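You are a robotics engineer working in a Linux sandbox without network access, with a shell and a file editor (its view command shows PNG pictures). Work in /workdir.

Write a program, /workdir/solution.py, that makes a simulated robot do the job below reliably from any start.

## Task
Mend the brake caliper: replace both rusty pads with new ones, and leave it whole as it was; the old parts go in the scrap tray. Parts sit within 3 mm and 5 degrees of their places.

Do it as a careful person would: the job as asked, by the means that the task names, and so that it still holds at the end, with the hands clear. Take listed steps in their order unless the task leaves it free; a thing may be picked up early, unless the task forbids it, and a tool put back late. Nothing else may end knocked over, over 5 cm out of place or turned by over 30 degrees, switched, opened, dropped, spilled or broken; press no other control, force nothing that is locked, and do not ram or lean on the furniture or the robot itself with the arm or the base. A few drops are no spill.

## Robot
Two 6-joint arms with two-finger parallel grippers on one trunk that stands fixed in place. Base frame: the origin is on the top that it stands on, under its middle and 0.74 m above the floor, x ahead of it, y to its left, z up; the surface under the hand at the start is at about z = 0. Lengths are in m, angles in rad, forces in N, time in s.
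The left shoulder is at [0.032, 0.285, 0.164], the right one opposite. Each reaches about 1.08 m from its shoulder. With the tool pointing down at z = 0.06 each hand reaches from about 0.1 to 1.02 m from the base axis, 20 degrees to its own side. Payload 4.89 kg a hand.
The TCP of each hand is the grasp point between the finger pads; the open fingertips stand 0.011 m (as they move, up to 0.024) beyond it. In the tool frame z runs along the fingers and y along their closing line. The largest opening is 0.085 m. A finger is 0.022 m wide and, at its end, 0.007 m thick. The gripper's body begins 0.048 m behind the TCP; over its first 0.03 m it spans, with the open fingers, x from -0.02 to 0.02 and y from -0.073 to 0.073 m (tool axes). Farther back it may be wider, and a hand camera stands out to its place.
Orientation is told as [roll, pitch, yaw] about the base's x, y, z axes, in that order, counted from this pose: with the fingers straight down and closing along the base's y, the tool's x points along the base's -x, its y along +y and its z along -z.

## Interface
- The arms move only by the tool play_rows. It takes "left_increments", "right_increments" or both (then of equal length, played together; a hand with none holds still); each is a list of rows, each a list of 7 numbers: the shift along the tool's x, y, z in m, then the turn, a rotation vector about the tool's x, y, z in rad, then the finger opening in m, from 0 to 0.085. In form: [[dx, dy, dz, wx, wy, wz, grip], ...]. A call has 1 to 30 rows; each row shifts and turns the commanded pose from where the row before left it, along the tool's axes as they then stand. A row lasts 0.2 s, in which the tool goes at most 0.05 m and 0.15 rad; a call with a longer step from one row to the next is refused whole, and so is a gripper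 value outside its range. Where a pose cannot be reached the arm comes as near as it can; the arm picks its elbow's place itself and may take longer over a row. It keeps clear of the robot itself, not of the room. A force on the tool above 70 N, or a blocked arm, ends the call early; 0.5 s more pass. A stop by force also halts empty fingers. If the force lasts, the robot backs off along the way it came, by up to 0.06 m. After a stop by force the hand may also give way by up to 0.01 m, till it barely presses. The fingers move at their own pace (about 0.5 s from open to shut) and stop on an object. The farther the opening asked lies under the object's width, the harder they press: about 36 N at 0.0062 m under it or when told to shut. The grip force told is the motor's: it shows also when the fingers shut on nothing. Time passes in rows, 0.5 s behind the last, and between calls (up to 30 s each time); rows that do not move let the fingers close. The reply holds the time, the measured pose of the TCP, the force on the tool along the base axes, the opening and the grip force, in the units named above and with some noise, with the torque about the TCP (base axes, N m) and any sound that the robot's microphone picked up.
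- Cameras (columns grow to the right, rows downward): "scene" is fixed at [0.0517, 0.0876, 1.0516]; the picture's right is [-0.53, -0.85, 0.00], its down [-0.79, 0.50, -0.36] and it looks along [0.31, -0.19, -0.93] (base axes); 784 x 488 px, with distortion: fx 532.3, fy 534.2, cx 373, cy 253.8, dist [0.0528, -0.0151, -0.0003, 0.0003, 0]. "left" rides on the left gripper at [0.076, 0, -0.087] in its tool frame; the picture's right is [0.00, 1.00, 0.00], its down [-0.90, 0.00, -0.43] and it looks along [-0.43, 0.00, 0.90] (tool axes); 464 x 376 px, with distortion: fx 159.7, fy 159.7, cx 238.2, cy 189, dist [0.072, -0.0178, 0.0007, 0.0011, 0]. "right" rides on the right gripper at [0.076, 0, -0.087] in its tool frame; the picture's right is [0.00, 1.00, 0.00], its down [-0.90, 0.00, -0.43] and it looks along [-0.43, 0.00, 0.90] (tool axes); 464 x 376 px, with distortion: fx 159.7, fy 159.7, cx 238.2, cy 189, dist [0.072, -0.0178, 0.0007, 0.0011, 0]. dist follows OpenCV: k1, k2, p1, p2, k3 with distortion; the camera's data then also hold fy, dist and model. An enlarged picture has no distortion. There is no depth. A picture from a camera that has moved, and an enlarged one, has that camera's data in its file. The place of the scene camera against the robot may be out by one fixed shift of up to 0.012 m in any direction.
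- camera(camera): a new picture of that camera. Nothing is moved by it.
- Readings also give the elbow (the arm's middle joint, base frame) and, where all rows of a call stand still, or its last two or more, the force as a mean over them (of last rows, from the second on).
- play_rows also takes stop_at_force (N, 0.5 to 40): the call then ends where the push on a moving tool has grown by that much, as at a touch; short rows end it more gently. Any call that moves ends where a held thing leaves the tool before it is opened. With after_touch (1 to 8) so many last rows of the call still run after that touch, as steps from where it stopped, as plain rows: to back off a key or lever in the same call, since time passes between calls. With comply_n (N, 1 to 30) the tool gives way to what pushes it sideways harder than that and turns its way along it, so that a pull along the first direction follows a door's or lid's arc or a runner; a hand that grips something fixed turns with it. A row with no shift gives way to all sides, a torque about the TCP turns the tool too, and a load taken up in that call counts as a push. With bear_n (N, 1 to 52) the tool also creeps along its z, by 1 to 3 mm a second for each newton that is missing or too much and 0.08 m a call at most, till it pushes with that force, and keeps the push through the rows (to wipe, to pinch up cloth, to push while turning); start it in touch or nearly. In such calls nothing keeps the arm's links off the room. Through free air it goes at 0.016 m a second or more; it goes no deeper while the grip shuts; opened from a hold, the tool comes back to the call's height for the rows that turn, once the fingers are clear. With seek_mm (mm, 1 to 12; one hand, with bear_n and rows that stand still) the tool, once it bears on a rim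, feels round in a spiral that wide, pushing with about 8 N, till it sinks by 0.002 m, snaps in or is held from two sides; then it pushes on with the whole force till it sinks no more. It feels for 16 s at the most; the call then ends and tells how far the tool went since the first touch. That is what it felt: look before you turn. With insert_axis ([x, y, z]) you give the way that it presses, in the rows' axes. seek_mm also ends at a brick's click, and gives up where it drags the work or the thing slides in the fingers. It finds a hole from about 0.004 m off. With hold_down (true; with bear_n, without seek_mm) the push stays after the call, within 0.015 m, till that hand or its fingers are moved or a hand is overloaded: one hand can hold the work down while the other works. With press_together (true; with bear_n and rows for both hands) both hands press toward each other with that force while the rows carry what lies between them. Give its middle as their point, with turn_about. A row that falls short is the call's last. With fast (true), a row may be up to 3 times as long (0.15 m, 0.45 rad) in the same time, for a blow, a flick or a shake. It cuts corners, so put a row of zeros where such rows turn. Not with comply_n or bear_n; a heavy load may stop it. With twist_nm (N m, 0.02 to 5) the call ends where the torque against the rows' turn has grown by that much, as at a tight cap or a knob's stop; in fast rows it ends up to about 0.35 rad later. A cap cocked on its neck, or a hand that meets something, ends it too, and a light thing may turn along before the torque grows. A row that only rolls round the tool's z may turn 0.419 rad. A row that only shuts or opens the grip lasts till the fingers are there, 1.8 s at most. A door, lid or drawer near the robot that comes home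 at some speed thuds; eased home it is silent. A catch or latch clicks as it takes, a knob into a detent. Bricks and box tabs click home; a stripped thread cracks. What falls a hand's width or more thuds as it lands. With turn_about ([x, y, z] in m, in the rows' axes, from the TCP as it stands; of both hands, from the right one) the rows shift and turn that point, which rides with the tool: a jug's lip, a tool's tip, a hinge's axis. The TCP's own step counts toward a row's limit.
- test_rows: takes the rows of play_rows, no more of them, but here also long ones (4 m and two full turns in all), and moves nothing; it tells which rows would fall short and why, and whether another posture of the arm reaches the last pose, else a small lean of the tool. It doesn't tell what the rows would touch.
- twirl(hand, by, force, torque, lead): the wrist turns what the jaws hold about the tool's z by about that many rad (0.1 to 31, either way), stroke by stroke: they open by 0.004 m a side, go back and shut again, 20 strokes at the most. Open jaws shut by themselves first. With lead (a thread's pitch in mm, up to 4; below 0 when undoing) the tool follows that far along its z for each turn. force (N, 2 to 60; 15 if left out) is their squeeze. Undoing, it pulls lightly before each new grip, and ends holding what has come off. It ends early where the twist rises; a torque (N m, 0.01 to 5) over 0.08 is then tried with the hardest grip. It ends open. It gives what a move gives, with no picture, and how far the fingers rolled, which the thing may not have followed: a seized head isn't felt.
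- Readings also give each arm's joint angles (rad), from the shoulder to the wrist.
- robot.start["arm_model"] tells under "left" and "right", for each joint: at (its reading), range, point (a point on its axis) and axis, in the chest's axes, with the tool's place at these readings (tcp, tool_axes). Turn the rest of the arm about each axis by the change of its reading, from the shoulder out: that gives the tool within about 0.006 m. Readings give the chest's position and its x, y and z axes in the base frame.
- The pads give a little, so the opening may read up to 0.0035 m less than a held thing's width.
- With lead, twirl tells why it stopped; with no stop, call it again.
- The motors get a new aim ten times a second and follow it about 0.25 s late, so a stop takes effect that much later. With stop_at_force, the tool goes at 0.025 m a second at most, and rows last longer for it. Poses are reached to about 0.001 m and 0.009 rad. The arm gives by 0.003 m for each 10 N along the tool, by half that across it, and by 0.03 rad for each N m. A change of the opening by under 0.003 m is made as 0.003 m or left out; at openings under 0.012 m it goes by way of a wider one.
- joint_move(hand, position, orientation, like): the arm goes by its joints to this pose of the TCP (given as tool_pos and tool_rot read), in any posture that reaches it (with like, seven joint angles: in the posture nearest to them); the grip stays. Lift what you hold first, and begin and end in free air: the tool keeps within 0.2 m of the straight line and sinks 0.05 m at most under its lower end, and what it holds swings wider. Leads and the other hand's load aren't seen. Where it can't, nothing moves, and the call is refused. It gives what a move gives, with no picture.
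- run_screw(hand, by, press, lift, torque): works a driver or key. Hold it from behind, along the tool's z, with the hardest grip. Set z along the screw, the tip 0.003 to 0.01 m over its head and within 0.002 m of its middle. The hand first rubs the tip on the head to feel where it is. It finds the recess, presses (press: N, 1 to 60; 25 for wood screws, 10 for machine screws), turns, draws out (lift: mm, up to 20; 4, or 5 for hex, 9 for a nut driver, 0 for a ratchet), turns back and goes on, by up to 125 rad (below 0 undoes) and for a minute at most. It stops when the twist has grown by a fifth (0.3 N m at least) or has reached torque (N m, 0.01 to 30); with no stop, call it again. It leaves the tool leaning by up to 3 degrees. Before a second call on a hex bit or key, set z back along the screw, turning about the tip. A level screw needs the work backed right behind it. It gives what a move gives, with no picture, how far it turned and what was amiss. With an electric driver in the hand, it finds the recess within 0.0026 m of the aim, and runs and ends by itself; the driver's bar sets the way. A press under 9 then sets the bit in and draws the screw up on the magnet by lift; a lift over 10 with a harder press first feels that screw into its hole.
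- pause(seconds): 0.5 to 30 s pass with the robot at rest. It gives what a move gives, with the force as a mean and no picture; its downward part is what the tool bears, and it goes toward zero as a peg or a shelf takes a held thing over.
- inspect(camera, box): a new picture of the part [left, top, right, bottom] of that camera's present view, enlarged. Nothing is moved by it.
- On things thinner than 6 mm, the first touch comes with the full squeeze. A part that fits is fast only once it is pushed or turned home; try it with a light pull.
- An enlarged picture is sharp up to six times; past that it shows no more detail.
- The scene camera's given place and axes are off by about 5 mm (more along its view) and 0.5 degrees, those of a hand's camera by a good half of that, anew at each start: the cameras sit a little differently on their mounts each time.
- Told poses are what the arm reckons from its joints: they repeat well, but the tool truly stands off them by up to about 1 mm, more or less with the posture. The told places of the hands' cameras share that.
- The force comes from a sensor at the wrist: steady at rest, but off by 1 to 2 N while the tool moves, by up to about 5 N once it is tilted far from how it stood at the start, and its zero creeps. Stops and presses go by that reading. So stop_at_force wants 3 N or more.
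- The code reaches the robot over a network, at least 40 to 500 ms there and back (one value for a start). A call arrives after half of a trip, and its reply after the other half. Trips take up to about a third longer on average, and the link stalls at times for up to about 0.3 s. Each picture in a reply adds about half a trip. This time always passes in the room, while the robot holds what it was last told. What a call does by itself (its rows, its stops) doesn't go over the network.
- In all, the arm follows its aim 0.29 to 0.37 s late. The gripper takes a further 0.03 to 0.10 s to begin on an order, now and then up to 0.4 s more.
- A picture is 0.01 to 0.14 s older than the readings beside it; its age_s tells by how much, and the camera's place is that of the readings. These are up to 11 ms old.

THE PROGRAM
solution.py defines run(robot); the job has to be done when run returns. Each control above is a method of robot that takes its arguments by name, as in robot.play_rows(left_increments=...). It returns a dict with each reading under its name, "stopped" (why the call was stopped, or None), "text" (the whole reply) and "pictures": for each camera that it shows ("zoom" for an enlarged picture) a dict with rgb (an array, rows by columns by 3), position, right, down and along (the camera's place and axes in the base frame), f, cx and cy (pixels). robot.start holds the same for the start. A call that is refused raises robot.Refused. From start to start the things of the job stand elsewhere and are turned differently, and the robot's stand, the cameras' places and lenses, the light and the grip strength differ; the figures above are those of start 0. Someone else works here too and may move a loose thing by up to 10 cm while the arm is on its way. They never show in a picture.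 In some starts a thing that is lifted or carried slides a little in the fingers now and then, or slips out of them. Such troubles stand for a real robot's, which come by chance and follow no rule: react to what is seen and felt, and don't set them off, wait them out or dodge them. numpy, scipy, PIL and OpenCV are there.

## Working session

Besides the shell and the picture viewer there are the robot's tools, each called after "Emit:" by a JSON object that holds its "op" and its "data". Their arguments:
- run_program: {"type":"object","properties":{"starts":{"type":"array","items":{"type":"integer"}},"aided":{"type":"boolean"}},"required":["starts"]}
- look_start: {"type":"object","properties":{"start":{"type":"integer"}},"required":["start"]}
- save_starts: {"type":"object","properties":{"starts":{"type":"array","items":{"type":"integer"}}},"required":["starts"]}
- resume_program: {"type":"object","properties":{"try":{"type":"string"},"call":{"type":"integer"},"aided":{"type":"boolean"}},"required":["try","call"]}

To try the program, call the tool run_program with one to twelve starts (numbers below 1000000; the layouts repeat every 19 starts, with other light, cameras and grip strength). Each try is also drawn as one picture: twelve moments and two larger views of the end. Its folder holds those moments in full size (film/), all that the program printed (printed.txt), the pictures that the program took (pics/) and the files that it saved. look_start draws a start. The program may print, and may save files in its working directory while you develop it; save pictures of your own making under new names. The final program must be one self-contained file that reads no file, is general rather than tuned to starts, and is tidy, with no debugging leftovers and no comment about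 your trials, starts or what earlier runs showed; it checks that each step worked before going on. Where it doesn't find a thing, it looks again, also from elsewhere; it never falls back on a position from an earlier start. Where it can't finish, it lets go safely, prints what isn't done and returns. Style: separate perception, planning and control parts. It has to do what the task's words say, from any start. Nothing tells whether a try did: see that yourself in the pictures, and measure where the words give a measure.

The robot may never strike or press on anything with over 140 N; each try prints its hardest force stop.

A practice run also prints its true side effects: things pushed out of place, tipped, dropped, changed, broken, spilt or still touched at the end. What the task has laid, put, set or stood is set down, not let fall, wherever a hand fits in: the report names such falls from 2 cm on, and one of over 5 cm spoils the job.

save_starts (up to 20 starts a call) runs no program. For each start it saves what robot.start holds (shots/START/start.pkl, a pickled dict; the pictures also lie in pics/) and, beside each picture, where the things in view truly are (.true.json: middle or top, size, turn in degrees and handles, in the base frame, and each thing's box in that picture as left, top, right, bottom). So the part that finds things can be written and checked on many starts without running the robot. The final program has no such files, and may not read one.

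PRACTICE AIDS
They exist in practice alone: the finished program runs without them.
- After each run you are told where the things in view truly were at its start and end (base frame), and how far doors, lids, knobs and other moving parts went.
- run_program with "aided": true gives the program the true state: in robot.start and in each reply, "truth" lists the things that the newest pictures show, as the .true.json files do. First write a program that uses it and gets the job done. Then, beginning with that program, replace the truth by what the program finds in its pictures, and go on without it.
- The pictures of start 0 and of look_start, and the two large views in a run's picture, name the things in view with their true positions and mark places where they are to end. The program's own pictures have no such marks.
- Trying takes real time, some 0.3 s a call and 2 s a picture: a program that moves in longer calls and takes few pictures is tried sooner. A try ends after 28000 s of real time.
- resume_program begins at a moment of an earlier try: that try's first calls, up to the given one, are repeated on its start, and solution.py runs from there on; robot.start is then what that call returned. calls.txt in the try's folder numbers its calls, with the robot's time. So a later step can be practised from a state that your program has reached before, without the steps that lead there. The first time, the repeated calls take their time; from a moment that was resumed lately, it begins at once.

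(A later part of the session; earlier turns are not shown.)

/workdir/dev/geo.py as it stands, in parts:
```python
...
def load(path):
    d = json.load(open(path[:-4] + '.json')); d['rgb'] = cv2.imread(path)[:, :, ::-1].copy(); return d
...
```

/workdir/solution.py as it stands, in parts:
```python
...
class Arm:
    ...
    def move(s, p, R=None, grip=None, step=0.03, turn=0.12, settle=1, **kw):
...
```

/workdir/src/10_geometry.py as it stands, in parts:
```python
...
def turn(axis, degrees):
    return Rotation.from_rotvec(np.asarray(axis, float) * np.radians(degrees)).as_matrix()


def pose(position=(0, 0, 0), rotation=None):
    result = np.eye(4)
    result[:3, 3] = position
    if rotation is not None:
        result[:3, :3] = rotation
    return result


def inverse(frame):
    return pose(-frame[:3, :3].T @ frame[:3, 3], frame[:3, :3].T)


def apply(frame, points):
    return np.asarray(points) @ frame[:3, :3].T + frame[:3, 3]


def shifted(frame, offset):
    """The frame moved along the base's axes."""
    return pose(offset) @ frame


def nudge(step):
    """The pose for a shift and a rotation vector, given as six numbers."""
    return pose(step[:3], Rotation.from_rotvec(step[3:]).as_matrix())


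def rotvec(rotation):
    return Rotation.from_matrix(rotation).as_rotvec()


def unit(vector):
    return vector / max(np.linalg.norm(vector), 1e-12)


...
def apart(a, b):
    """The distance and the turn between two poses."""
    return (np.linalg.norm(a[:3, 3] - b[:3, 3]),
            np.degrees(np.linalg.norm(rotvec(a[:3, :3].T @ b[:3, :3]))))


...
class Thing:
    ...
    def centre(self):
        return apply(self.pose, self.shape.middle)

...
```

```bash
cd /workdir && cat > src/20_vision.py <<'EOF'
# ==========================================================================================
# Perception: pictures, colours, and fitting the shapes to them
# ==========================================================================================

# Hue range and least saturation of each paint, with the bench taken as grey.  Steel and black
# have no hue of their own; things of these colours are known by their edges alone.
PAINTS = {'red': (-16, 8, 0.36), 'rust': (8.5, 24, 0.26), 'wood': (24, 41, 0.25),
          'brass': (41, 85, 0.2), 'blue': (195, 240, 0.38)}

# How far a fit may shift (m) and turn (rad) a thing, or a camera on its mount.
LEVEL = np.array([0.03, 0.03, 1e-5, 1e-5, 1e-5, 0.5])
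FREE = np.array([0.02, 0.02, 0.02, 0.3, 0.3, 0.3])
SNUG = np.array([0.002, 0.002, 0.002, 0.02, 0.02, 0.03])
MOUNT_PLAY = np.array([0.002, 0.002, 0.003, 0.004, 0.004, 0.004])


def bench_tint(rgb):
    """The colour of the bench in a picture that shows much of it, with green as 1."""
    hsv = cv2.cvtColor(rgb, cv2.COLOR_RGB2HSV)
    grey = rgb[(hsv[..., 1] < 95) & (hsv[..., 2] > 50) & (hsv[..., 2] < 210)].astype(float)
    return np.median(grey / grey[:, 1:2], axis=0) if len(grey) else np.ones(3)


class Lens:
    """What is learnt about one camera: its colour cast, and how it sits on its mount."""

    def __init__(self):
        self.tint = None
        self.mount = np.zeros(6)


class View:
    """One picture without distortion.  screens are the robot's parts that hide some of it."""

    def __init__(self, picture, lens, screens):
        axes = np.array([picture['right'], picture['down'], picture['along']]).T
        self.told = pose(picture['position'], Rotation.from_matrix(axes).as_matrix())
        self.focal = picture['f']
        self.middle = np.array([picture['cx'], picture['cy']])
        self.rgb = np.asarray(picture['rgb'], np.uint8)
        self.size = np.array(self.rgb.shape[1::-1])
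        self.lens, self.screens = lens, screens
        if lens.tint is None:
            lens.tint = bench_tint(self.rgb)
        balanced = (self.rgb / (255 * lens.tint)).astype(np.float32)
        self.balanced = cv2.GaussianBlur(balanced, (0, 0), 0.7)
        self.layers = {}

    @property
    def pose(self):
        return self.told @ nudge(self.lens.mount)

    @property
    def eye(self):
        return self.pose[:3, 3]

    def project(self, points):
        local = apply(inverse(self.pose), points)
        return local[..., :2] / np.maximum(local[..., 2:], MM) * self.focal + self.middle

    def rays(self, pixels):
        """The directions of the pixels, each of depth 1."""
        flat = (np.atleast_2d(pixels) - self.middle) / self.focal
        return np.c_[flat, np.ones(len(flat))] @ self.pose[:3, :3].T

    def on_level(self, pixel, height):
        """Where the pixel lies if it shows something at that height."""
        ray = self.rays(pixel)[0]
        return self.eye + ray * (height - self.eye[2]) / min(ray[2], -MM)

    def scale(self, point):
        """Pixels to the metre at that point."""
        return self.focal / max(apply(inverse(self.pose), point)[2], 0.02)

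    def shows(self, pixels, border=0):
        return np.all((pixels >= border) & (pixels <= self.size - 1 - border), axis=-1)

    def layer(self, paint):
        """How surely (0 to 1) each pixel has the paint; for a paint without hue, the picture."""
        if paint not in PAINTS:
            return self.balanced
        if paint not in self.layers:
            hue, saturation, value = cv2.split(cv2.cvtColor(self.balanced, cv2.COLOR_RGB2HSV))
            low, high, least = PAINTS[paint]
            off = np.abs((hue - (low + high) / 2 + 180) % 360 - 180)
            self.layers[paint] = (np.clip(0.5 + ((high - low) / 2 - off) / 5, 0, 1)
                                  * np.clip(0.5 + (saturation - least) / 0.14, 0, 1)
                                  * np.clip((saturation * value - 0.03) / 0.04, 0, 1))
        return self.layers[paint]


def sample(layer, pixels):
    """The layer's values at a table (rows x columns x 2) of pixels."""
    return cv2.remap(layer, pixels.astype(np.float32), None, cv2.INTER_LINEAR,
                     borderMode=cv2.BORDER_REPLICATE)


def lattice(xs, ys):
    return np.stack(np.meshgrid(xs, ys), axis=-1)


def first_hits(things, eye, rays, margin=0.0):
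    """The depth and the colour of what each ray meets first."""
    depth, colour = np.full(len(rays), np.inf), np.full(len(rays), '', '<U8')
    ways = rays / np.linalg.norm(rays, axis=1, keepdims=True)
    for thing in things:
        near = np.flatnonzero(np.linalg.norm(np.cross(ways, thing.centre - eye), axis=1)
                              < thing.shape.radius + 2 * margin)
        if len(near):
            hits = thing.hits(eye, rays[near], margin)
            nearer = hits.min(1) < depth[near]
            depth[near[nearer]] = hits.min(1)[nearer]
            colour[near[nearer]] = thing.shape.colours[hits.argmin(1)[nearer]]
    return depth, colour


def outline(thing, view, others, spacing):
    """Points of the thing where its paint should end in the view, and the outward directions."""
    eye, shape, frame = view.eye, thing.shape, thing.pose
    points, normals, owners = [], [], []
    for index, solid in enumerate(shape.solids):
        if solid.colour not in (shape.paint, 'lining'):
            continue
        corners = apply(frame, solid.points)
        pixels = view.project(corners)
        ring = cv2.convexHull(pixels.astype(np.float32), returnPoints=False)[:, 0]
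        ends = np.roll(ring, -1)
        sides = pixels[ends] - pixels[ring]
        lengths = np.linalg.norm(sides, axis=1) + 1e-9
        run = np.r_[0, np.cumsum(lengths)]
        marks = np.arange(0.5, run[-1], max(spacing, run[-1] / 400))
        side = np.searchsorted(run, marks) - 1
        share = ((marks - run[side]) / lengths[side])[:, None]
        points.append(corners[ring[side]] * (1 - share) + corners[ends[side]] * share)
        normals.append(sides[side, ::-1] * [1, -1] / lengths[side, None])
        owners.append(np.full(len(marks), index))
    points, normals, owners = np.vstack(points), np.vstack(normals), np.concatenate(owners)
    shown = view.shows(view.project(points), 3)
    points, normals, owners = points[shown], normals[shown], owners[shown]

    own = thing.hits(eye, points - eye, 0.5 * MM)
    own[np.arange(len(owners)), owners] = np.inf
    depth, behind = first_hits([*others, *view.screens], eye, points - eye, 0.3 * MM)
    behind = np.where(own.min(1) < depth, shape.colours[own.argmin(1)], behind)
    painted = shape.colours[owners] == shape.paint
    edge = (painted != (behind == shape.paint)) | (shape.paint == 'steel')
    keep = edge & (np.minimum(depth, own.min(1)) > 1)
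    return points[keep], np.where(painted[:, None], normals, -normals)[keep]


def find_edges(view, paint, pixels, normals, reach):
    """How far along each direction the paint truly ends, and how plainly (0 to 1)."""
    steps = np.arange(-reach - 3, reach + 4)
    line = sample(view.layer(paint), pixels[:, None] + steps[:, None] * normals[:, None])
    fall = (line[:, :-4] + line[:, 1:-3] - line[:, 3:-1] - line[:, 4:]) / 2
    if paint not in PAINTS:
        fall = np.linalg.norm(fall, axis=2)
        fall = fall / (fall + 0.12)
    steps = steps[3:-3]
    peaks = (fall[:, 1:-1] >= fall[:, :-2]) & (fall[:, 1:-1] >= fall[:, 2:])
    best = (peaks * fall[:, 1:-1] * np.exp(-0.5 * (steps / reach) ** 2)).argmax(1)
    rows = np.arange(len(best))
    before, here, after = (fall[rows, best + k] for k in range(3))
    fine = np.clip(0.5 * (after - before) / np.maximum(2 * here - before - after, 1e-6), -0.5, 0.5)
    return steps[best] + fine, np.clip((here - 0.2) / 0.4, 0, 1) * peaks[rows, best]


def edge_equations(thing, views, others, reach):
    """Misses of the outline (pixels), their weights, and how they change with the thing's
    pose (about its centre, in base axes) and with the camera's mount."""
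    parts = [(np.zeros(0), np.zeros(0), np.zeros((0, 6)), np.zeros((0, 6)))]
    for view in views:
        span = int(np.clip(reach * view.scale(thing.centre), 3, 40))
        points, normals = outline(thing, view, others, 4 + span / 4)
        if len(points):
            misses, plain = find_edges(view, thing.shape.paint, view.project(points), normals, span)
            local = apply(inverse(view.pose), points)
            slope = np.c_[normals, -np.sum(normals * local[:, :2], 1) / local[:, 2]]
            slope *= view.focal / local[:, 2:]
            in_base = slope @ view.pose[:3, :3].T
            parts.append((misses, plain, np.c_[in_base, np.cross(points - thing.centre, in_base)],
                          -np.c_[slope, np.cross(local, slope)]))
    return [np.concatenate(part) for part in zip(*parts)]


def robust_step(slopes, misses, weights, offset, spread):
    """The step that best closes the misses, while offset + step stays about within spread."""
    step = np.zeros(len(spread))
    for _ in range(4):
        left = misses - slopes @ step
        usual = max(1.5 * np.median(np.abs(left[weights > 0])), 0.8) if weights.any() else 1.0
        trust = weights / (1 + (left / (2 * usual)) ** 2) / (3 * usual) ** 2
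        step = np.linalg.solve(slopes.T @ (slopes * trust[:, None]) + np.diag(spread ** -2.0),
                               slopes.T @ (misses * trust) - offset / spread ** 2)
    return step


def moved(thing, step):
    """The thing after a shift and a turn about its centre."""
    return thing.at(pose(thing.centre) @ nudge(step) @ pose(-thing.centre) @ thing.pose)


def fit(thing, views, others, spread, reach=6 * MM):
    """The thing at the place nearby where its outline best suits the views."""
    offset = np.zeros(6)
    for span in np.geomspace(reach, 0.8 * MM, 7):
        misses, weights, slopes, _ = edge_equations(thing, views, others, span)
        step = robust_step(slopes, misses, weights, offset, spread)
        thing, offset = moved(thing, step), offset + step
    return thing


def fit_with_mount(thing, views, others):
    """Fit a thing that stands on the bench together with the mount of the views' camera."""
    lens = views[0].lens
    for span in np.geomspace(8 * MM, 1 * MM, 8):
        misses, weights, by_pose, by_mount = edge_equations(thing, views, others, span)
        step = robust_step(np.c_[by_pose, by_mount], misses, weights * 0.2,
                           np.r_[np.zeros(6), lens.mount], np.r_[LEVEL, MOUNT_PLAY])
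        thing, lens.mount = moved(thing, step[:6]), lens.mount + step[6:]
    return thing


def align(view, landmark, others):
    """Correct the view's place so that it shows the landmark where that is known to be."""
    seen = fit(landmark, [view], others, MOUNT_PLAY, 4 * MM)
    view.told = landmark.pose @ inverse(seen.pose) @ view.told


def edge_share(thing, views, others):
    """The share of the thing's outline that lies on an edge in the views."""
    misses, weights, _, _ = edge_equations(thing, views, others, MM)
    return np.sum((weights > 0.3) & (np.abs(misses) < 2.0)) / max(len(misses), 30)


EOF
cat > src/25_search.py <<'EOF'
class Patch:
    """A coarse grid of pixels round a spot, to compare guesses with a view's paints quickly."""

    def __init__(self, view, shape, spot, radius, others):
        side = np.linspace(-1, 1, 72 if shape is PIN else 44) * radius * view.scale(spot)
        pixels = view.project(spot) + lattice(side, side)
        shown = view.shows(pixels)
        self.paints = np.array([paint for paint in PAINTS if paint in shape.colours])[:, None]
        self.eye, self.rays = view.eye, view.rays(pixels[shown])
        self.depth, colour = first_hits([*others, *view.screens], self.eye, self.rays, MM)
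        self.seen = np.array([sample(view.layer(paint), pixels)[shown] for paint, in self.paints])
        self.unexplained = self.seen * ((colour != self.paints) & (colour != 'robot'))

    def expected(self, thing):
        depth, colour = first_hits([thing], self.eye, self.rays)
        return (colour == self.paints) & (depth < self.depth + 2 * MM)

    def overlap(self, thing):
        """How many pixels both the thing and the view paint, and how many either does."""
        expected = self.expected(thing)
        return np.array([self.seen[expected].sum(),
                         expected.sum() + self.unexplained[~expected].sum()])

    def drift(self, thing):
        """The shift across the view that brings the thing onto the unexplained paint."""
        expected, seen = self.expected(thing).sum(0), self.unexplained.sum(0)
        if min(expected.sum(), seen.sum()) < 3:
            return np.zeros(3)
        ways = unit(seen @ self.rays) - unit(expected @ self.rays)
        return ways * np.linalg.norm(thing.centre - self.eye)


class Evidence:
    """What some views say about a thing of a shape near a spot."""

    def __init__(self, shape, views, others, spot, leeway):
        self.views, self.others = views, others
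        self.patches = [Patch(view, shape, spot, shape.radius + leeway, others)
                        for view in views if shape.paint in PAINTS]

    def likeness(self, thing):
        """How well (0 to 1) the thing at its place explains the views."""
        if not self.patches:
            return edge_share(thing, self.views, self.others)
        both, either = sum(patch.overlap(thing) for patch in self.patches)
        return both / max(either, 10)

    def centred(self, thing, spread):
        """The thing shifted onto the paint that it is to explain."""
        stiffness, pull = np.diag((2 * MM / spread[:3]) ** 2), np.zeros(3)
        for patch in self.patches:
            way = unit(thing.centre - patch.eye)
            stiffness, pull = stiffness + np.eye(3) - np.outer(way, way), pull + patch.drift(thing)
        return thing.at(shifted(thing.pose, np.linalg.solve(stiffness, pull)))

    def best(self, guesses, spread):
        """The best fit from the likeliest guesses, or None if it is no good."""
        if self.patches:
            guesses = sorted(guesses, key=self.likeness)[-(2 + len(guesses) // 30):]
        fits = [fit(guess, self.views, self.others, spread) for guess in guesses]
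        found = max(fits, key=self.likeness)
        return found if self.likeness(found) >= LEAST_LIKENESS[found.shape.paint] else None


LEAST_LIKENESS = {'red': 0.7, 'wood': 0.65, 'blue': 0.65, 'rust': 0.5, 'brass': 0.5,
                  'steel': 0.5, 'black': 0.55}


def unexplained_spots(shape, view, others):
    """The places where the view shows the shape's paint on no known thing, largest first."""
    pixels = lattice(*[np.arange(0, size, 2.0) for size in view.size])
    rays = view.rays(pixels.reshape(-1, 2))
    colour = first_hits([*others, *view.screens], view.eye, rays, 3 * MM)[1]
    known = np.isin(colour, (shape.paint, 'robot')).reshape(pixels.shape[:2])
    mask = ((sample(view.layer(shape.paint), pixels) > 0.5) & ~known).astype(np.uint8)
    mask = cv2.morphologyEx(mask, cv2.MORPH_OPEN, np.ones((2, 2)))
    count, labels = cv2.connectedComponents(cv2.dilate(mask, np.ones((11, 11))))
    spots = []
    for label in range(1, count):
        blob = pixels[(labels == label) & (mask > 0)]
        ray = view.rays(blob.mean(0))
        spot = view.on_level(blob.mean(0), 0)
        depth = first_hits(others, view.eye, ray)[0][0]
        if np.isfinite(depth):
            spot = view.eye + depth * ray[0]
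        size = 2 * np.sqrt(len(blob)) / view.scale(spot)
        if size > 0.2 * shape.radius:
            spots.append((size, spot))
    return [spot for _, spot in sorted(spots, key=lambda pair: -pair[0])]


def rectangles(view, size, height, others, count):
    """The poses of the plainest level rectangles of that size (x, y) and height in the view."""
    cell = np.clip(min(size) / 26, 1.5 * MM, 4 * MM)
    side = np.arange(-0.25, 0.25, cell)
    cells = np.dstack([lattice(side, side), np.zeros((len(side), len(side)))])
    coarse = lattice(*[np.arange(0, length, 4.0) for length in view.size])
    rays = view.rays(coarse.reshape(-1, 2))
    depth = first_hits([*others, *view.screens], view.eye, rays, 3 * MM)[0]
    top = view.eye[2] + np.minimum(depth, 10) * rays[:, 2]
    free = np.float32(np.abs(np.maximum(top, 0) - height + 0.013) < 0.025)
    free = free.reshape(coarse.shape[:2])
    half = np.round(np.array(size) / 2 / cell).astype(int)
    grey, found = np.log(view.balanced.mean(2) + 0.05), []
    for yaw in range(0, 180, 4):
        frame = pose(view.on_level(view.size / 2, height), turn(Z, yaw))
        pixels = view.project(apply(frame, cells))
        plan, valid = sample(grey, pixels), sample(free, pixels / 4) * view.shows(pixels, 2)
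        score = (paired_lines(plan, valid, half[0], half[1])
                 * paired_lines(plan.T.copy(), valid.T, half[1], half[0]).T)
        for _ in range(count):
            row, column = np.unravel_index(score.argmax(), score.shape)
            found.append((score[row, column], frame @ pose(cells[row, column])))
            score[max(row - 4, 0):row + 5, max(column - 4, 0):column + 5] = 0
    distinct = []
    for _, frame in sorted(found, key=lambda pair: -pair[0]):
        if len(distinct) < count and all(apart(frame, other)[0] > 5 * cell for other in distinct):
            distinct.append(frame)
    return distinct


def paired_lines(plan, valid, half_gap, half_length):
    """How plainly straight edges run down the plan on both sides of each cell."""
    across = np.abs(cv2.blur(cv2.Sobel(plan, -1, 1, 0), (1, 7)))
    along = cv2.blur(np.abs(cv2.Sobel(plan, -1, 0, 1)), (1, 7))
    edge = cv2.dilate(across / (across + 3 * along + 0.2), np.ones((1, 3))) * valid
    line = np.pad(cv2.blur(edge, (1, 2 * half_length)), ((0, 0), (half_gap, half_gap)))
    return (line[:, :-2 * half_gap] + 0.1) * (line[:, 2 * half_gap:] + 0.1)


EOF
cat > src/40_control.py <<'EOF'
# ==========================================================================================
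# Control: moving one arm, and both without getting in each other's way
# ==========================================================================================

class Setback(Exception):
    """A step went wrong in a way that another look and another try may put right."""


class Arm:
    """One arm with its gripper and camera.  aim is the pose that was last commanded."""

    def __init__(self, robot, side, readings):
        self.robot, self.side, self.readings = robot, side, readings
        self.sign = 1 if side == 'left' else -1
        self.easy_yaw = -55 * self.sign
        self.lens = Lens()
        self.role = 'work'
        self.opening = min(self.width, WIDEST)
        self.aim = self.pose

    @property
    def pose(self):
        rotation = Rotation.from_euler('xyz', self.readings[f'{self.side}_tool_rot'])
        return pose(self.readings[f'{self.side}_tool_pos'], rotation.as_matrix() @ DOWN)

    @property
    def force(self):
        return np.array(self.readings[f'{self.side}_contact_force'])

    @property
    def width(self):
        return self.readings[f'{self.side}_gripper_width']

    @property
    def hand(self):
        return hand(self.width, self.pose)

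    def increments(self, poses):
        steps = [inverse(a) @ b for a, b in zip([self.aim, *poses], poses)]
        rows = [np.r_[step[:3, 3], rotvec(step[:3, :3]), self.opening].tolist() for step in steps]
        return {f'{self.side}_increments': rows}

    def play(self, poses, **options):
        """Run through the poses, a row for each.  Returns False if a touch ended the move."""
        for first in range(0, len(poses), 30):
            part = poses[first:first + 30]
            reply = self.robot.play_rows(**self.increments(part), **options)
            self.readings.update(reply)
            self.aim = self.pose if reply['stopped'] else part[-1]
            if reply['stopped'] and 'as much as was asked' not in reply['stopped']:
                raise Setback(f'the {self.side} arm {reply["stopped"]}')
            if reply['stopped']:
                return False
        return True

    def reaches(self, goals):
        """Whether the arm could go through these poses from where it is."""
        poses = [between(a, b, share, self.easy_yaw)
                 for a, b in zip([self.aim, *goals], goals) for share in (0.5, 1)]
        return 'short' not in self.robot.test_rows(**self.increments(poses))['text']

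    def fly(self, corners):
        """Go through free air from corner to corner, easing in and out."""
        poses = []
        for a, b in zip([self.aim, *corners], corners):
            distance, degrees = apart(a, b)
            count = int(np.ceil(max(distance / 0.022, degrees / 5, np.sqrt(distance / 0.006))))
            shares = (1 - np.cos(np.linspace(0, np.pi, count + 1)[1:])) / 2
            poses += [between(a, b, share, self.easy_yaw) for share in shares]
        self.play(poses + corners[-1:])
        distance, degrees = apart(self.pose, corners[-1])
        self.aim = self.pose
        if distance > 0.012 or degrees > 4:
            raise Setback(f'the {self.side} arm did not get where it was sent')

    def slide(self, goal, pace=4 * MM, touch=None):
        """Go slowly along a line, pace a row.  Returns False at a touch of that force."""
        distance, degrees = apart(self.aim, goal)
        count = int(np.ceil(max(distance / pace, degrees / 2, 1)))
        poses = [between(self.aim, goal, (k + 1) / count, self.easy_yaw) for k in range(count)]
        return self.play(poses + [goal], **({'stop_at_force': touch} if touch else {}))

    def settle(self, goal):
        """Bring the tool exactly to a goal close by, in free air."""
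        for _ in range(3):
            distance, degrees = apart(self.pose, goal)
            self.aim = self.pose
            if distance < 0.45 * MM and degrees < 0.3:
                return
            self.slide(goal)

    def set_opening(self, opening):
        self.opening = opening
        self.play([self.aim] * 3)

    def ease(self, force=(0, 0, 0)):
        """Give way, while in contact, till the tool feels that force and no other."""
        for _ in range(4):
            excess = self.force - force
            if np.linalg.norm(excess) < 2.5:
                return
            self.slide(shifted(self.aim, excess * 0.18 * MM), 2 * MM)

    def hold_down(self, force):
        """Press straight down on what the fingertips touch, and keep the push."""
        self.ease(force * Z)
        self.play([self.aim] * 4, bear_n=force, hold_down=True,
                  insert_axis=(-self.aim[2, :3]).tolist())

    def photograph(self, points, screens):
        """An enlarged view that takes in the points."""
        whole = self.robot.start['pictures'][self.side]
        size = np.array(whole['rgb'].shape[1::-1])
        local = apply(inverse(self.pose @ CAMERA), points)
        flat = local[:, :2] / np.maximum(local[:, 2:], 0.02)
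        bend = 1 + whole['dist'][0] * np.minimum(np.sum(flat ** 2, axis=1, keepdims=True), 1)
        pixels = np.clip(flat * bend * whole['f'] + [whole['cx'], whole['cy']], 0, size)
        half = size / 2 * np.clip(1.2 * max(np.ptp(pixels, axis=0) / size), 1 / 6, 1)
        middle = np.clip((pixels.min(0) + pixels.max(0)) / 2, half, size - half)
        window = np.r_[middle - half, middle + half].round().astype(int).tolist()
        reply = self.robot.inspect(camera=self.side, box=window)
        return View(reply['pictures']['zoom'], self.lens, screens)


EOF
python - <<'EOF'
import pickle
d=pickle.load(open('/workdir/shots/5/start.pkl','rb')); print({k:(v if k!='rgb' else (type(v),v.shape)) for k,v in d['pictures']['left'].items()}); print(d.keys())
EOF
cat > dev/e9.py <<'EOF'
def run(robot):
    for rows in ([[0.1,0,0,0,0,0,0.05]], [[0.1,0,0,0,0,0,0.05],[-1.2,0,0,0,0,0,0.05]], [[0,-0.48,0.05,0,0,0,0.05]], [[0,0,0,0,0,2,0.05],[0,0,0,0,0,2,0.05]], [[0.53,-0.1,0.2,0,0,0,0.05]], [[0,0,0.5,0,0,0,0.05]]):
        r = robot.test_rows(left_increments=rows); print(r)
    print(robot.start['pictures']['left'].keys())
    r = robot.play_rows(left_increments=[[0,0,-0.01,0,0,0,0.05]]); print(r['text'])
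EOF
cp dev/e9.py solution.py
```

```text
{'position': array([0.5177, 0.0668, 0.3815]), 'right': array([ 0.0015,  1.    , -0.0011]), 'down': array([ 9.032e-01, -9.000e-04,  4.293e-01]), 'along': array([ 0.4293, -0.0016, -0.9032]), 'f': 159.7, 'cx': 238.2, 'cy': 189.0, 'fy': 159.7, 'dist': array([ 0.072 , -0.0178,  0.0007,  0.0011,  0.    ]), 'model': 'radial', 'age_s': 0.115, 'rgb': (<class 'numpy.ndarray'>, (376, 464, 3))}
dict_keys(['stopped', 'text', 'clock', 'left_tool_pos', 'left_tool_rot', 'left_contact_force', 'left_wrist_torque', 'left_gripper_width', 'left_grip_force', 'left_joint angles', 'left_elbow', 'right_tool_pos', 'right_tool_rot', 'right_contact_force', 'right_wrist_torque', 'right_gripper_width', 'right_grip_force', 'right_joint angles', 'right_elbow', 'chest position', 'chest axes', 'pictures', 'arm_model'])
```

Emit:
{"op": "run_program", "data": {"starts": [0], "aided": true}}

```text
start 0: the program ran to its end; ended at 2 s after 7 calls; force stops 0; side effects: none; picture: runs/011_start0/film.png
truly, at the start (base frame, m): new blue pad middle [0.224, -0.282, 0.054], turned -126.0 degrees; new blue pad middle [0.177, -0.247, 0.054], turned 54.0 degrees; anti-rattle plate middle [0.33, -0.01, 0.123], turned -90.0 degrees; retaining pin middle [0.324, 0.016, 0.119], turned -90.0 degrees; retaining pin middle [0.324, -0.036, 0.119], turned -90.0 degrees; rusty pad middle [0.353, -0.01, 0.096], turned -90.0 degrees; rusty pad middle [0.307, -0.01, 0.096], turned 90.0 degrees; scrap tray inside top [0.315, 0.245, 0.004], turned -90.0 degrees; leaflet middle [0.583, 0.084, 0.133], turned -91.0 degrees; four-piston caliper middle [0.33, -0.01, 0.065], turned -90.0 degrees; scrap tray middle [0.315, 0.245, 0.014], turned -90.0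 degrees
truly, at the end (base frame, m): new blue pad middle [0.224, -0.282, 0.054], turned -126.0 degrees; new blue pad middle [0.177, -0.247, 0.054], turned 54.0 degrees; anti-rattle plate middle [0.33, -0.01, 0.123], turned -90.0 degrees; retaining pin middle [0.324, 0.016, 0.119], turned -90.0 degrees; retaining pin middle [0.324, -0.036, 0.119], turned -90.0 degrees; rusty pad middle [0.353, -0.01, 0.096], turned -90.0 degrees; rusty pad middle [0.307, -0.01, 0.096], turned 90.0 degrees; scrap tray inside top [0.315, 0.245, 0.004], turned -90.0 degrees; leaflet middle [0.583, 0.084, 0.133], turned -91.0 degrees; four-piston caliper middle [0.33, -0.01, 0.065], turned -90.0 degrees
 is in reach', 'every row is in reach': '', 'truth': [{'name': 'new blue pad', 'centre': [0.224, -0.282, 0.054], 'size': [0.076, 0.016, 0.092], 'yaw': -126.0, 'tilt': 3, 'foot_top_z': [0.007, 0.1]}, {'name': 'new blue pad', 'centre': [0.177, -0.247, 0.054], 'size': [0.076, 0.016, 0.092], 'yaw': 54.0, 'tilt': 3, 'foot_top_z': [0.007, 0.1]}, {'name': 'anti-rattle plate', 'centre': [0.33, -0.01, 0.123], 'size': [0.104, 0.039, 0.022], 'yaw': -90.0, 'tilt': 0, 'foot_top_z': [0.112, 0.134]}, {'name': 'retaining pin', 'centre': [0.324, 0.016, 0.119], 'size': [0.012, 0.012, 0.104], 'yaw': -90.0, 'tilt': 90, 'foot_top_z': [0.113, 0.125]}, {'name': 'retaining pin', 'centre': [0.324, -0.036, 0.119], 'size': [0.012, 0.012, 0.104], 'yaw': -90.0, 'tilt': 90, 'foot_top_z': [0.113, 0.125]}, {'name': 'rusty pad', 'centre': [0.353, -0.01, 0.096], 'size': [0.076, 0.008, 0.092], 'yaw': -90.0, 'tilt': 0, 'foot_top_z': [0.05, 0.142]}, {'name': 'rusty pad', 'centre': [0.307, -0.01, 0.096], 'size': [0.076, 0.008, 0.092], 'yaw': 90.0, 'tilt': 0, 'foot_top_z': [0.05, 0.142]}, {'name': 'scrap tray inside', 'top':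 [0.315, 0.245, 0.004], 'size': [0.196, 0.156], 'yaw': -90.0}, {'name': 'leaflet', 'centre': [0.583, 0.084, 0.133], 'size': [0.42, 0.193, 0.265], 'yaw': -91.0, 'tilt': 0, 'foot_top_z': [0.0, 0.265]}, {'name': 'four-piston caliper', 'centre': [0.33, -0.01, 0.065], 'size': [0.2, 0.15, 0.129], 'yaw': -90.0, 'tilt': 0, 'foot_top_z': [0.0, 0.129]}, {'name': 'scrap tray', 'centre': [0.315, 0.245, 0.014], 'size': [0.21, 0.17, 0.028], 'yaw': -90.0, 'tilt': 0, 'foot_top_z': [0.0, 0.028]}], 'pictures': {}}
dict_keys(['position', 'right', 'down', 'along', 'f', 'cx', 'cy', 'fy', 'dist', 'model', 'age_s', 'rgb'])
clock: 2.1
left_tool_pos: [0.5299, 0.184, 0.4035]
left_tool_rot: [0.0, 0.0, 0.0]
left_contact_force: [0.4, 0.1, 0.1]
left_wrist_torque: [-0.01, 0.05, -0.01]
left_gripper_width: 0.0504
left_grip_force: 0.1
left_joint angles: [0.208, 0.049, 0.0, 1.375, 1.424, 1.571, 0.208]
left_elbow: [0.0789, 0.4092, 0.5893]
right_tool_pos: [0.5947, -0.2985, 0.3021]
right_tool_rot: [0.0, 0.0, -0.002]
right_contact_force: [-0.1, -0.2, -0.1]
right_wrist_torque: [0.03, -0.02, 0.01]
right_gripper_width: 0.0852
right_grip_force: 0.0
right_joint angles: [-0.023, 0.099, 0.0, 1.581, 1.681, 1.571, -0.023]
right_elbow: [0.1022, -0.414, 0.587]
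left joints allow a turn about the tool's z of: [3.142, -2.793]
chest position: [-0.0001, 0.0, 0.164]
chest axes: [[1.0, 0.0, 0.0], [0.0, 1.0, 0.0], [0.0, 0.0, 1.0]]
```

```bash
cd /workdir && cut -c1-700 runs/011_start0/printed.txt
```

```text
{'stopped': None, 'text': 'every row is in reach', 'every row is in reach': '', 'truth': [{'name': 'new blue pad', 'centre': [0.224, -0.282, 0.054], 'size': [0.076, 0.016, 0.092], 'yaw': -126.0, 'tilt': 3, 'foot_top_z': [0.007, 0.1]}, {'name': 'new blue pad', 'centre': [0.177, -0.247, 0.054], 'size': [0.076, 0.016, 0.092], 'yaw': 54.0, 'tilt': 3, 'foot_top_z': [0.007, 0.1]}, {'name': 'anti-rattle plate', 'centre': [0.33, -0.01, 0.123], 'size': [0.104, 0.039, 0.022], 'yaw': -90.0, 'tilt': 0, 'foot_top_z': [0.112, 0.134]}, {'name': 'retaining pin', 'centre': [0.324, 0.016, 0.119], 'size': [0.012, 0.012, 0.104], 'yaw': -90.0, 'tilt': 90, 'foot_top_z': [0.113, 0.125]}, {'name': 'retaining pin', 
{'stopped': None, 'text': 'left hand would fall short: row 2 (row 2: joint 3 at its end (1 is at the shoulder); short by 0.826 m and 0.0 rad; no clear posture reaches the last pose from here)', 'left hand would fall short': 'row 2 (row 2: joint 3 at its end (1 is at the shoulder); short by 0.826 m and 0.0 rad; no clear posture reaches the last pose from here)', 'truth': [{'name': 'new blue pad', 'centre': [0.224, -0.282, 0.054], 'size': [0.076, 0.016, 0.092], 'yaw': -126.0, 'tilt': 3, 'foot_top_z': [0.007, 0.1]}, {'name': 'new blue pad', 'centre': [0.177, -0.247, 0.054], 'size': [0.076, 0.016, 0.092], 'yaw': 54.0, 'tilt': 3, 'foot_top_z': [0.007, 0.1]}, {'name': 'anti-rattle plate', 'centre'
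{'stopped': None, 'text': 'left hand would fall short: row 1 (row 1: the arm would meet the other arm; short by 0.079 m and 0.0 rad; no clear posture reaches the last pose from here; it does with the tool turned by [-0.524, 0.0, 0.0] rad about the base axes)', 'left hand would fall short': 'row 1 (row 1: the arm would meet the other arm; short by 0.079 m and 0.0 rad; no clear posture reaches the last pose from here; it does with the tool turned by [-0.524, 0.0, 0.0] rad about the base axes)', 'truth': [{'name': 'new blue pad', 'centre': [0.224, -0.282, 0.054], 'size': [0.076, 0.016, 0.092], 'yaw': -126.0, 'tilt': 3, 'foot_top_z': [0.007, 0.1]}, {'name': 'new blue pad', 'centre': [0.177, -0.2
{'stopped': None, 'text': 'left hand would fall short: row 2 (row 2: joint 6 at its end (1 is at the shoulder); short by 0.002 m and 0.733 rad; another posture of the arm reaches the last pose)', 'left hand would fall short': 'row 2 (row 2: joint 6 at its end (1 is at the shoulder); short by 0.002 m and 0.733 rad; another posture of the arm reaches the last pose)', 'truth': [{'name': 'new blue pad', 'centre': [0.224, -0.282, 0.054], 'size': [0.076, 0.016, 0.092], 'yaw': -126.0, 'tilt': 3, 'foot_top_z': [0.007, 0.1]}, {'name': 'new blue pad', 'centre': [0.177, -0.247, 0.054], 'size': [0.076, 0.016, 0.092], 'yaw': 54.0, 'tilt': 3, 'foot_top_z': [0.007, 0.1]}, {'name': 'anti-rattle plate', 'cen
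{'stopped': None, 'text': 'every row is in reach', 'every row is in reach': '', 'truth': [{'name': 'new blue pad', 'centre': [0.224, -0.282, 0.054], 'size': [0.076, 0.016, 0.092], 'yaw': -126.0, 'tilt': 3, 'foot_top_z': [0.007, 0.1]}, {'name': 'new blue pad', 'centre': [0.177, -0.247, 0.054], 'size': [0.076, 0.016, 0.092], 'yaw': 54.0, 'tilt': 3, 'foot_top_z': [0.007, 0.1]}, {'name': 'anti-rattle plate', 'centre': [0.33, -0.01, 0.123], 'size': [0.104, 0.039, 0.022], 'yaw': -90.0, 'tilt': 0, 'foot_top_z': [0.112, 0.134]}, {'name': 'retaining pin', 'centre': [0.324, 0.016, 0.119], 'size': [0.012, 0.012, 0.104], 'yaw': -90.0, 'tilt': 90, 'foot_top_z': [0.113, 0.125]}, {'name': 'retaining pin', 
{'stopped': None, 'text': 'every row is in reach', 'every row is in reach': '', 'truth': [{'name': 'new blue pad', 'centre': [0.224, -0.282, 0.054], 'size': [0.076, 0.016, 0.092], 'yaw': -126.0, 'tilt': 3, 'foot_top_z': [0.007, 0.1]}, {'name': 'new blue pad', 'centre': [0.177, -0.247, 0.054], 'size': [0.076, 0.016, 0.092], 'yaw': 54.0, 'tilt': 3, 'foot_top_z': [0.007, 0.1]}, {'name': 'anti-rattle plate', 'centre': [0.33, -0.01, 0.123], 'size': [0.104, 0.039, 0.022], 'yaw': -90.0, 'tilt': 0, 'foot_top_z': [0.112, 0.134]}, {'name': 'retaining pin', 'centre': [0.324, 0.016, 0.119], 'size': [0.012, 0.012, 0.104], 'yaw': -90.0, 'tilt': 90, 'foot_top_z': [0.113, 0.125]}, {'name': 'retaining pin', 
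dict_keys(['position', 'right', 'down', 'along', 'f', 'cx', 'cy', 'fy', 'dist', 'model', 'age_s', 'rgb'])
clock: 2.1
left_tool_pos: [0.5299, 0.184, 0.4035]
left_tool_rot: [0.0, 0.0, 0.0]
left_contact_force: [0.4, 0.1, 0.1]
left_wrist_torque: [-0.01, 0.05, -0.01]
left_gripper_width: 0.0504
left_grip_force: 0.1
left_joint angles: [0.208, 0.049, 0.0, 1.375, 1.424, 1.571, 0.208]
left_elbow: [0.0789, 0.4092, 0.5893]
right_tool_pos: [0.5947, -0.2985, 0.3021]
right_tool_rot: [0.0, 0.0, -0.002]
right_contact_force: [-0.1, -0.2, -0.1]
right_wrist_torque: [0.03, -0.02, 0.01]
right_gripper_width: 0.0852
right_grip_force: 0.0
right_joint angles: [-0.023, 0.099, 0.0, 1.581, 1.681, 1.571, -0.023]
right_elbow: [0.1022, -0.414, 0.587]
left joints allow a turn about the tool's z of: [3.142, -2.793]
chest position: [-0.0001, 0.0, 0.164]
chest axes: [[1.0, 0.0, 0.0], [0.0, 1.0, 0.0], [0.0, 0.0, 1.0]]
```

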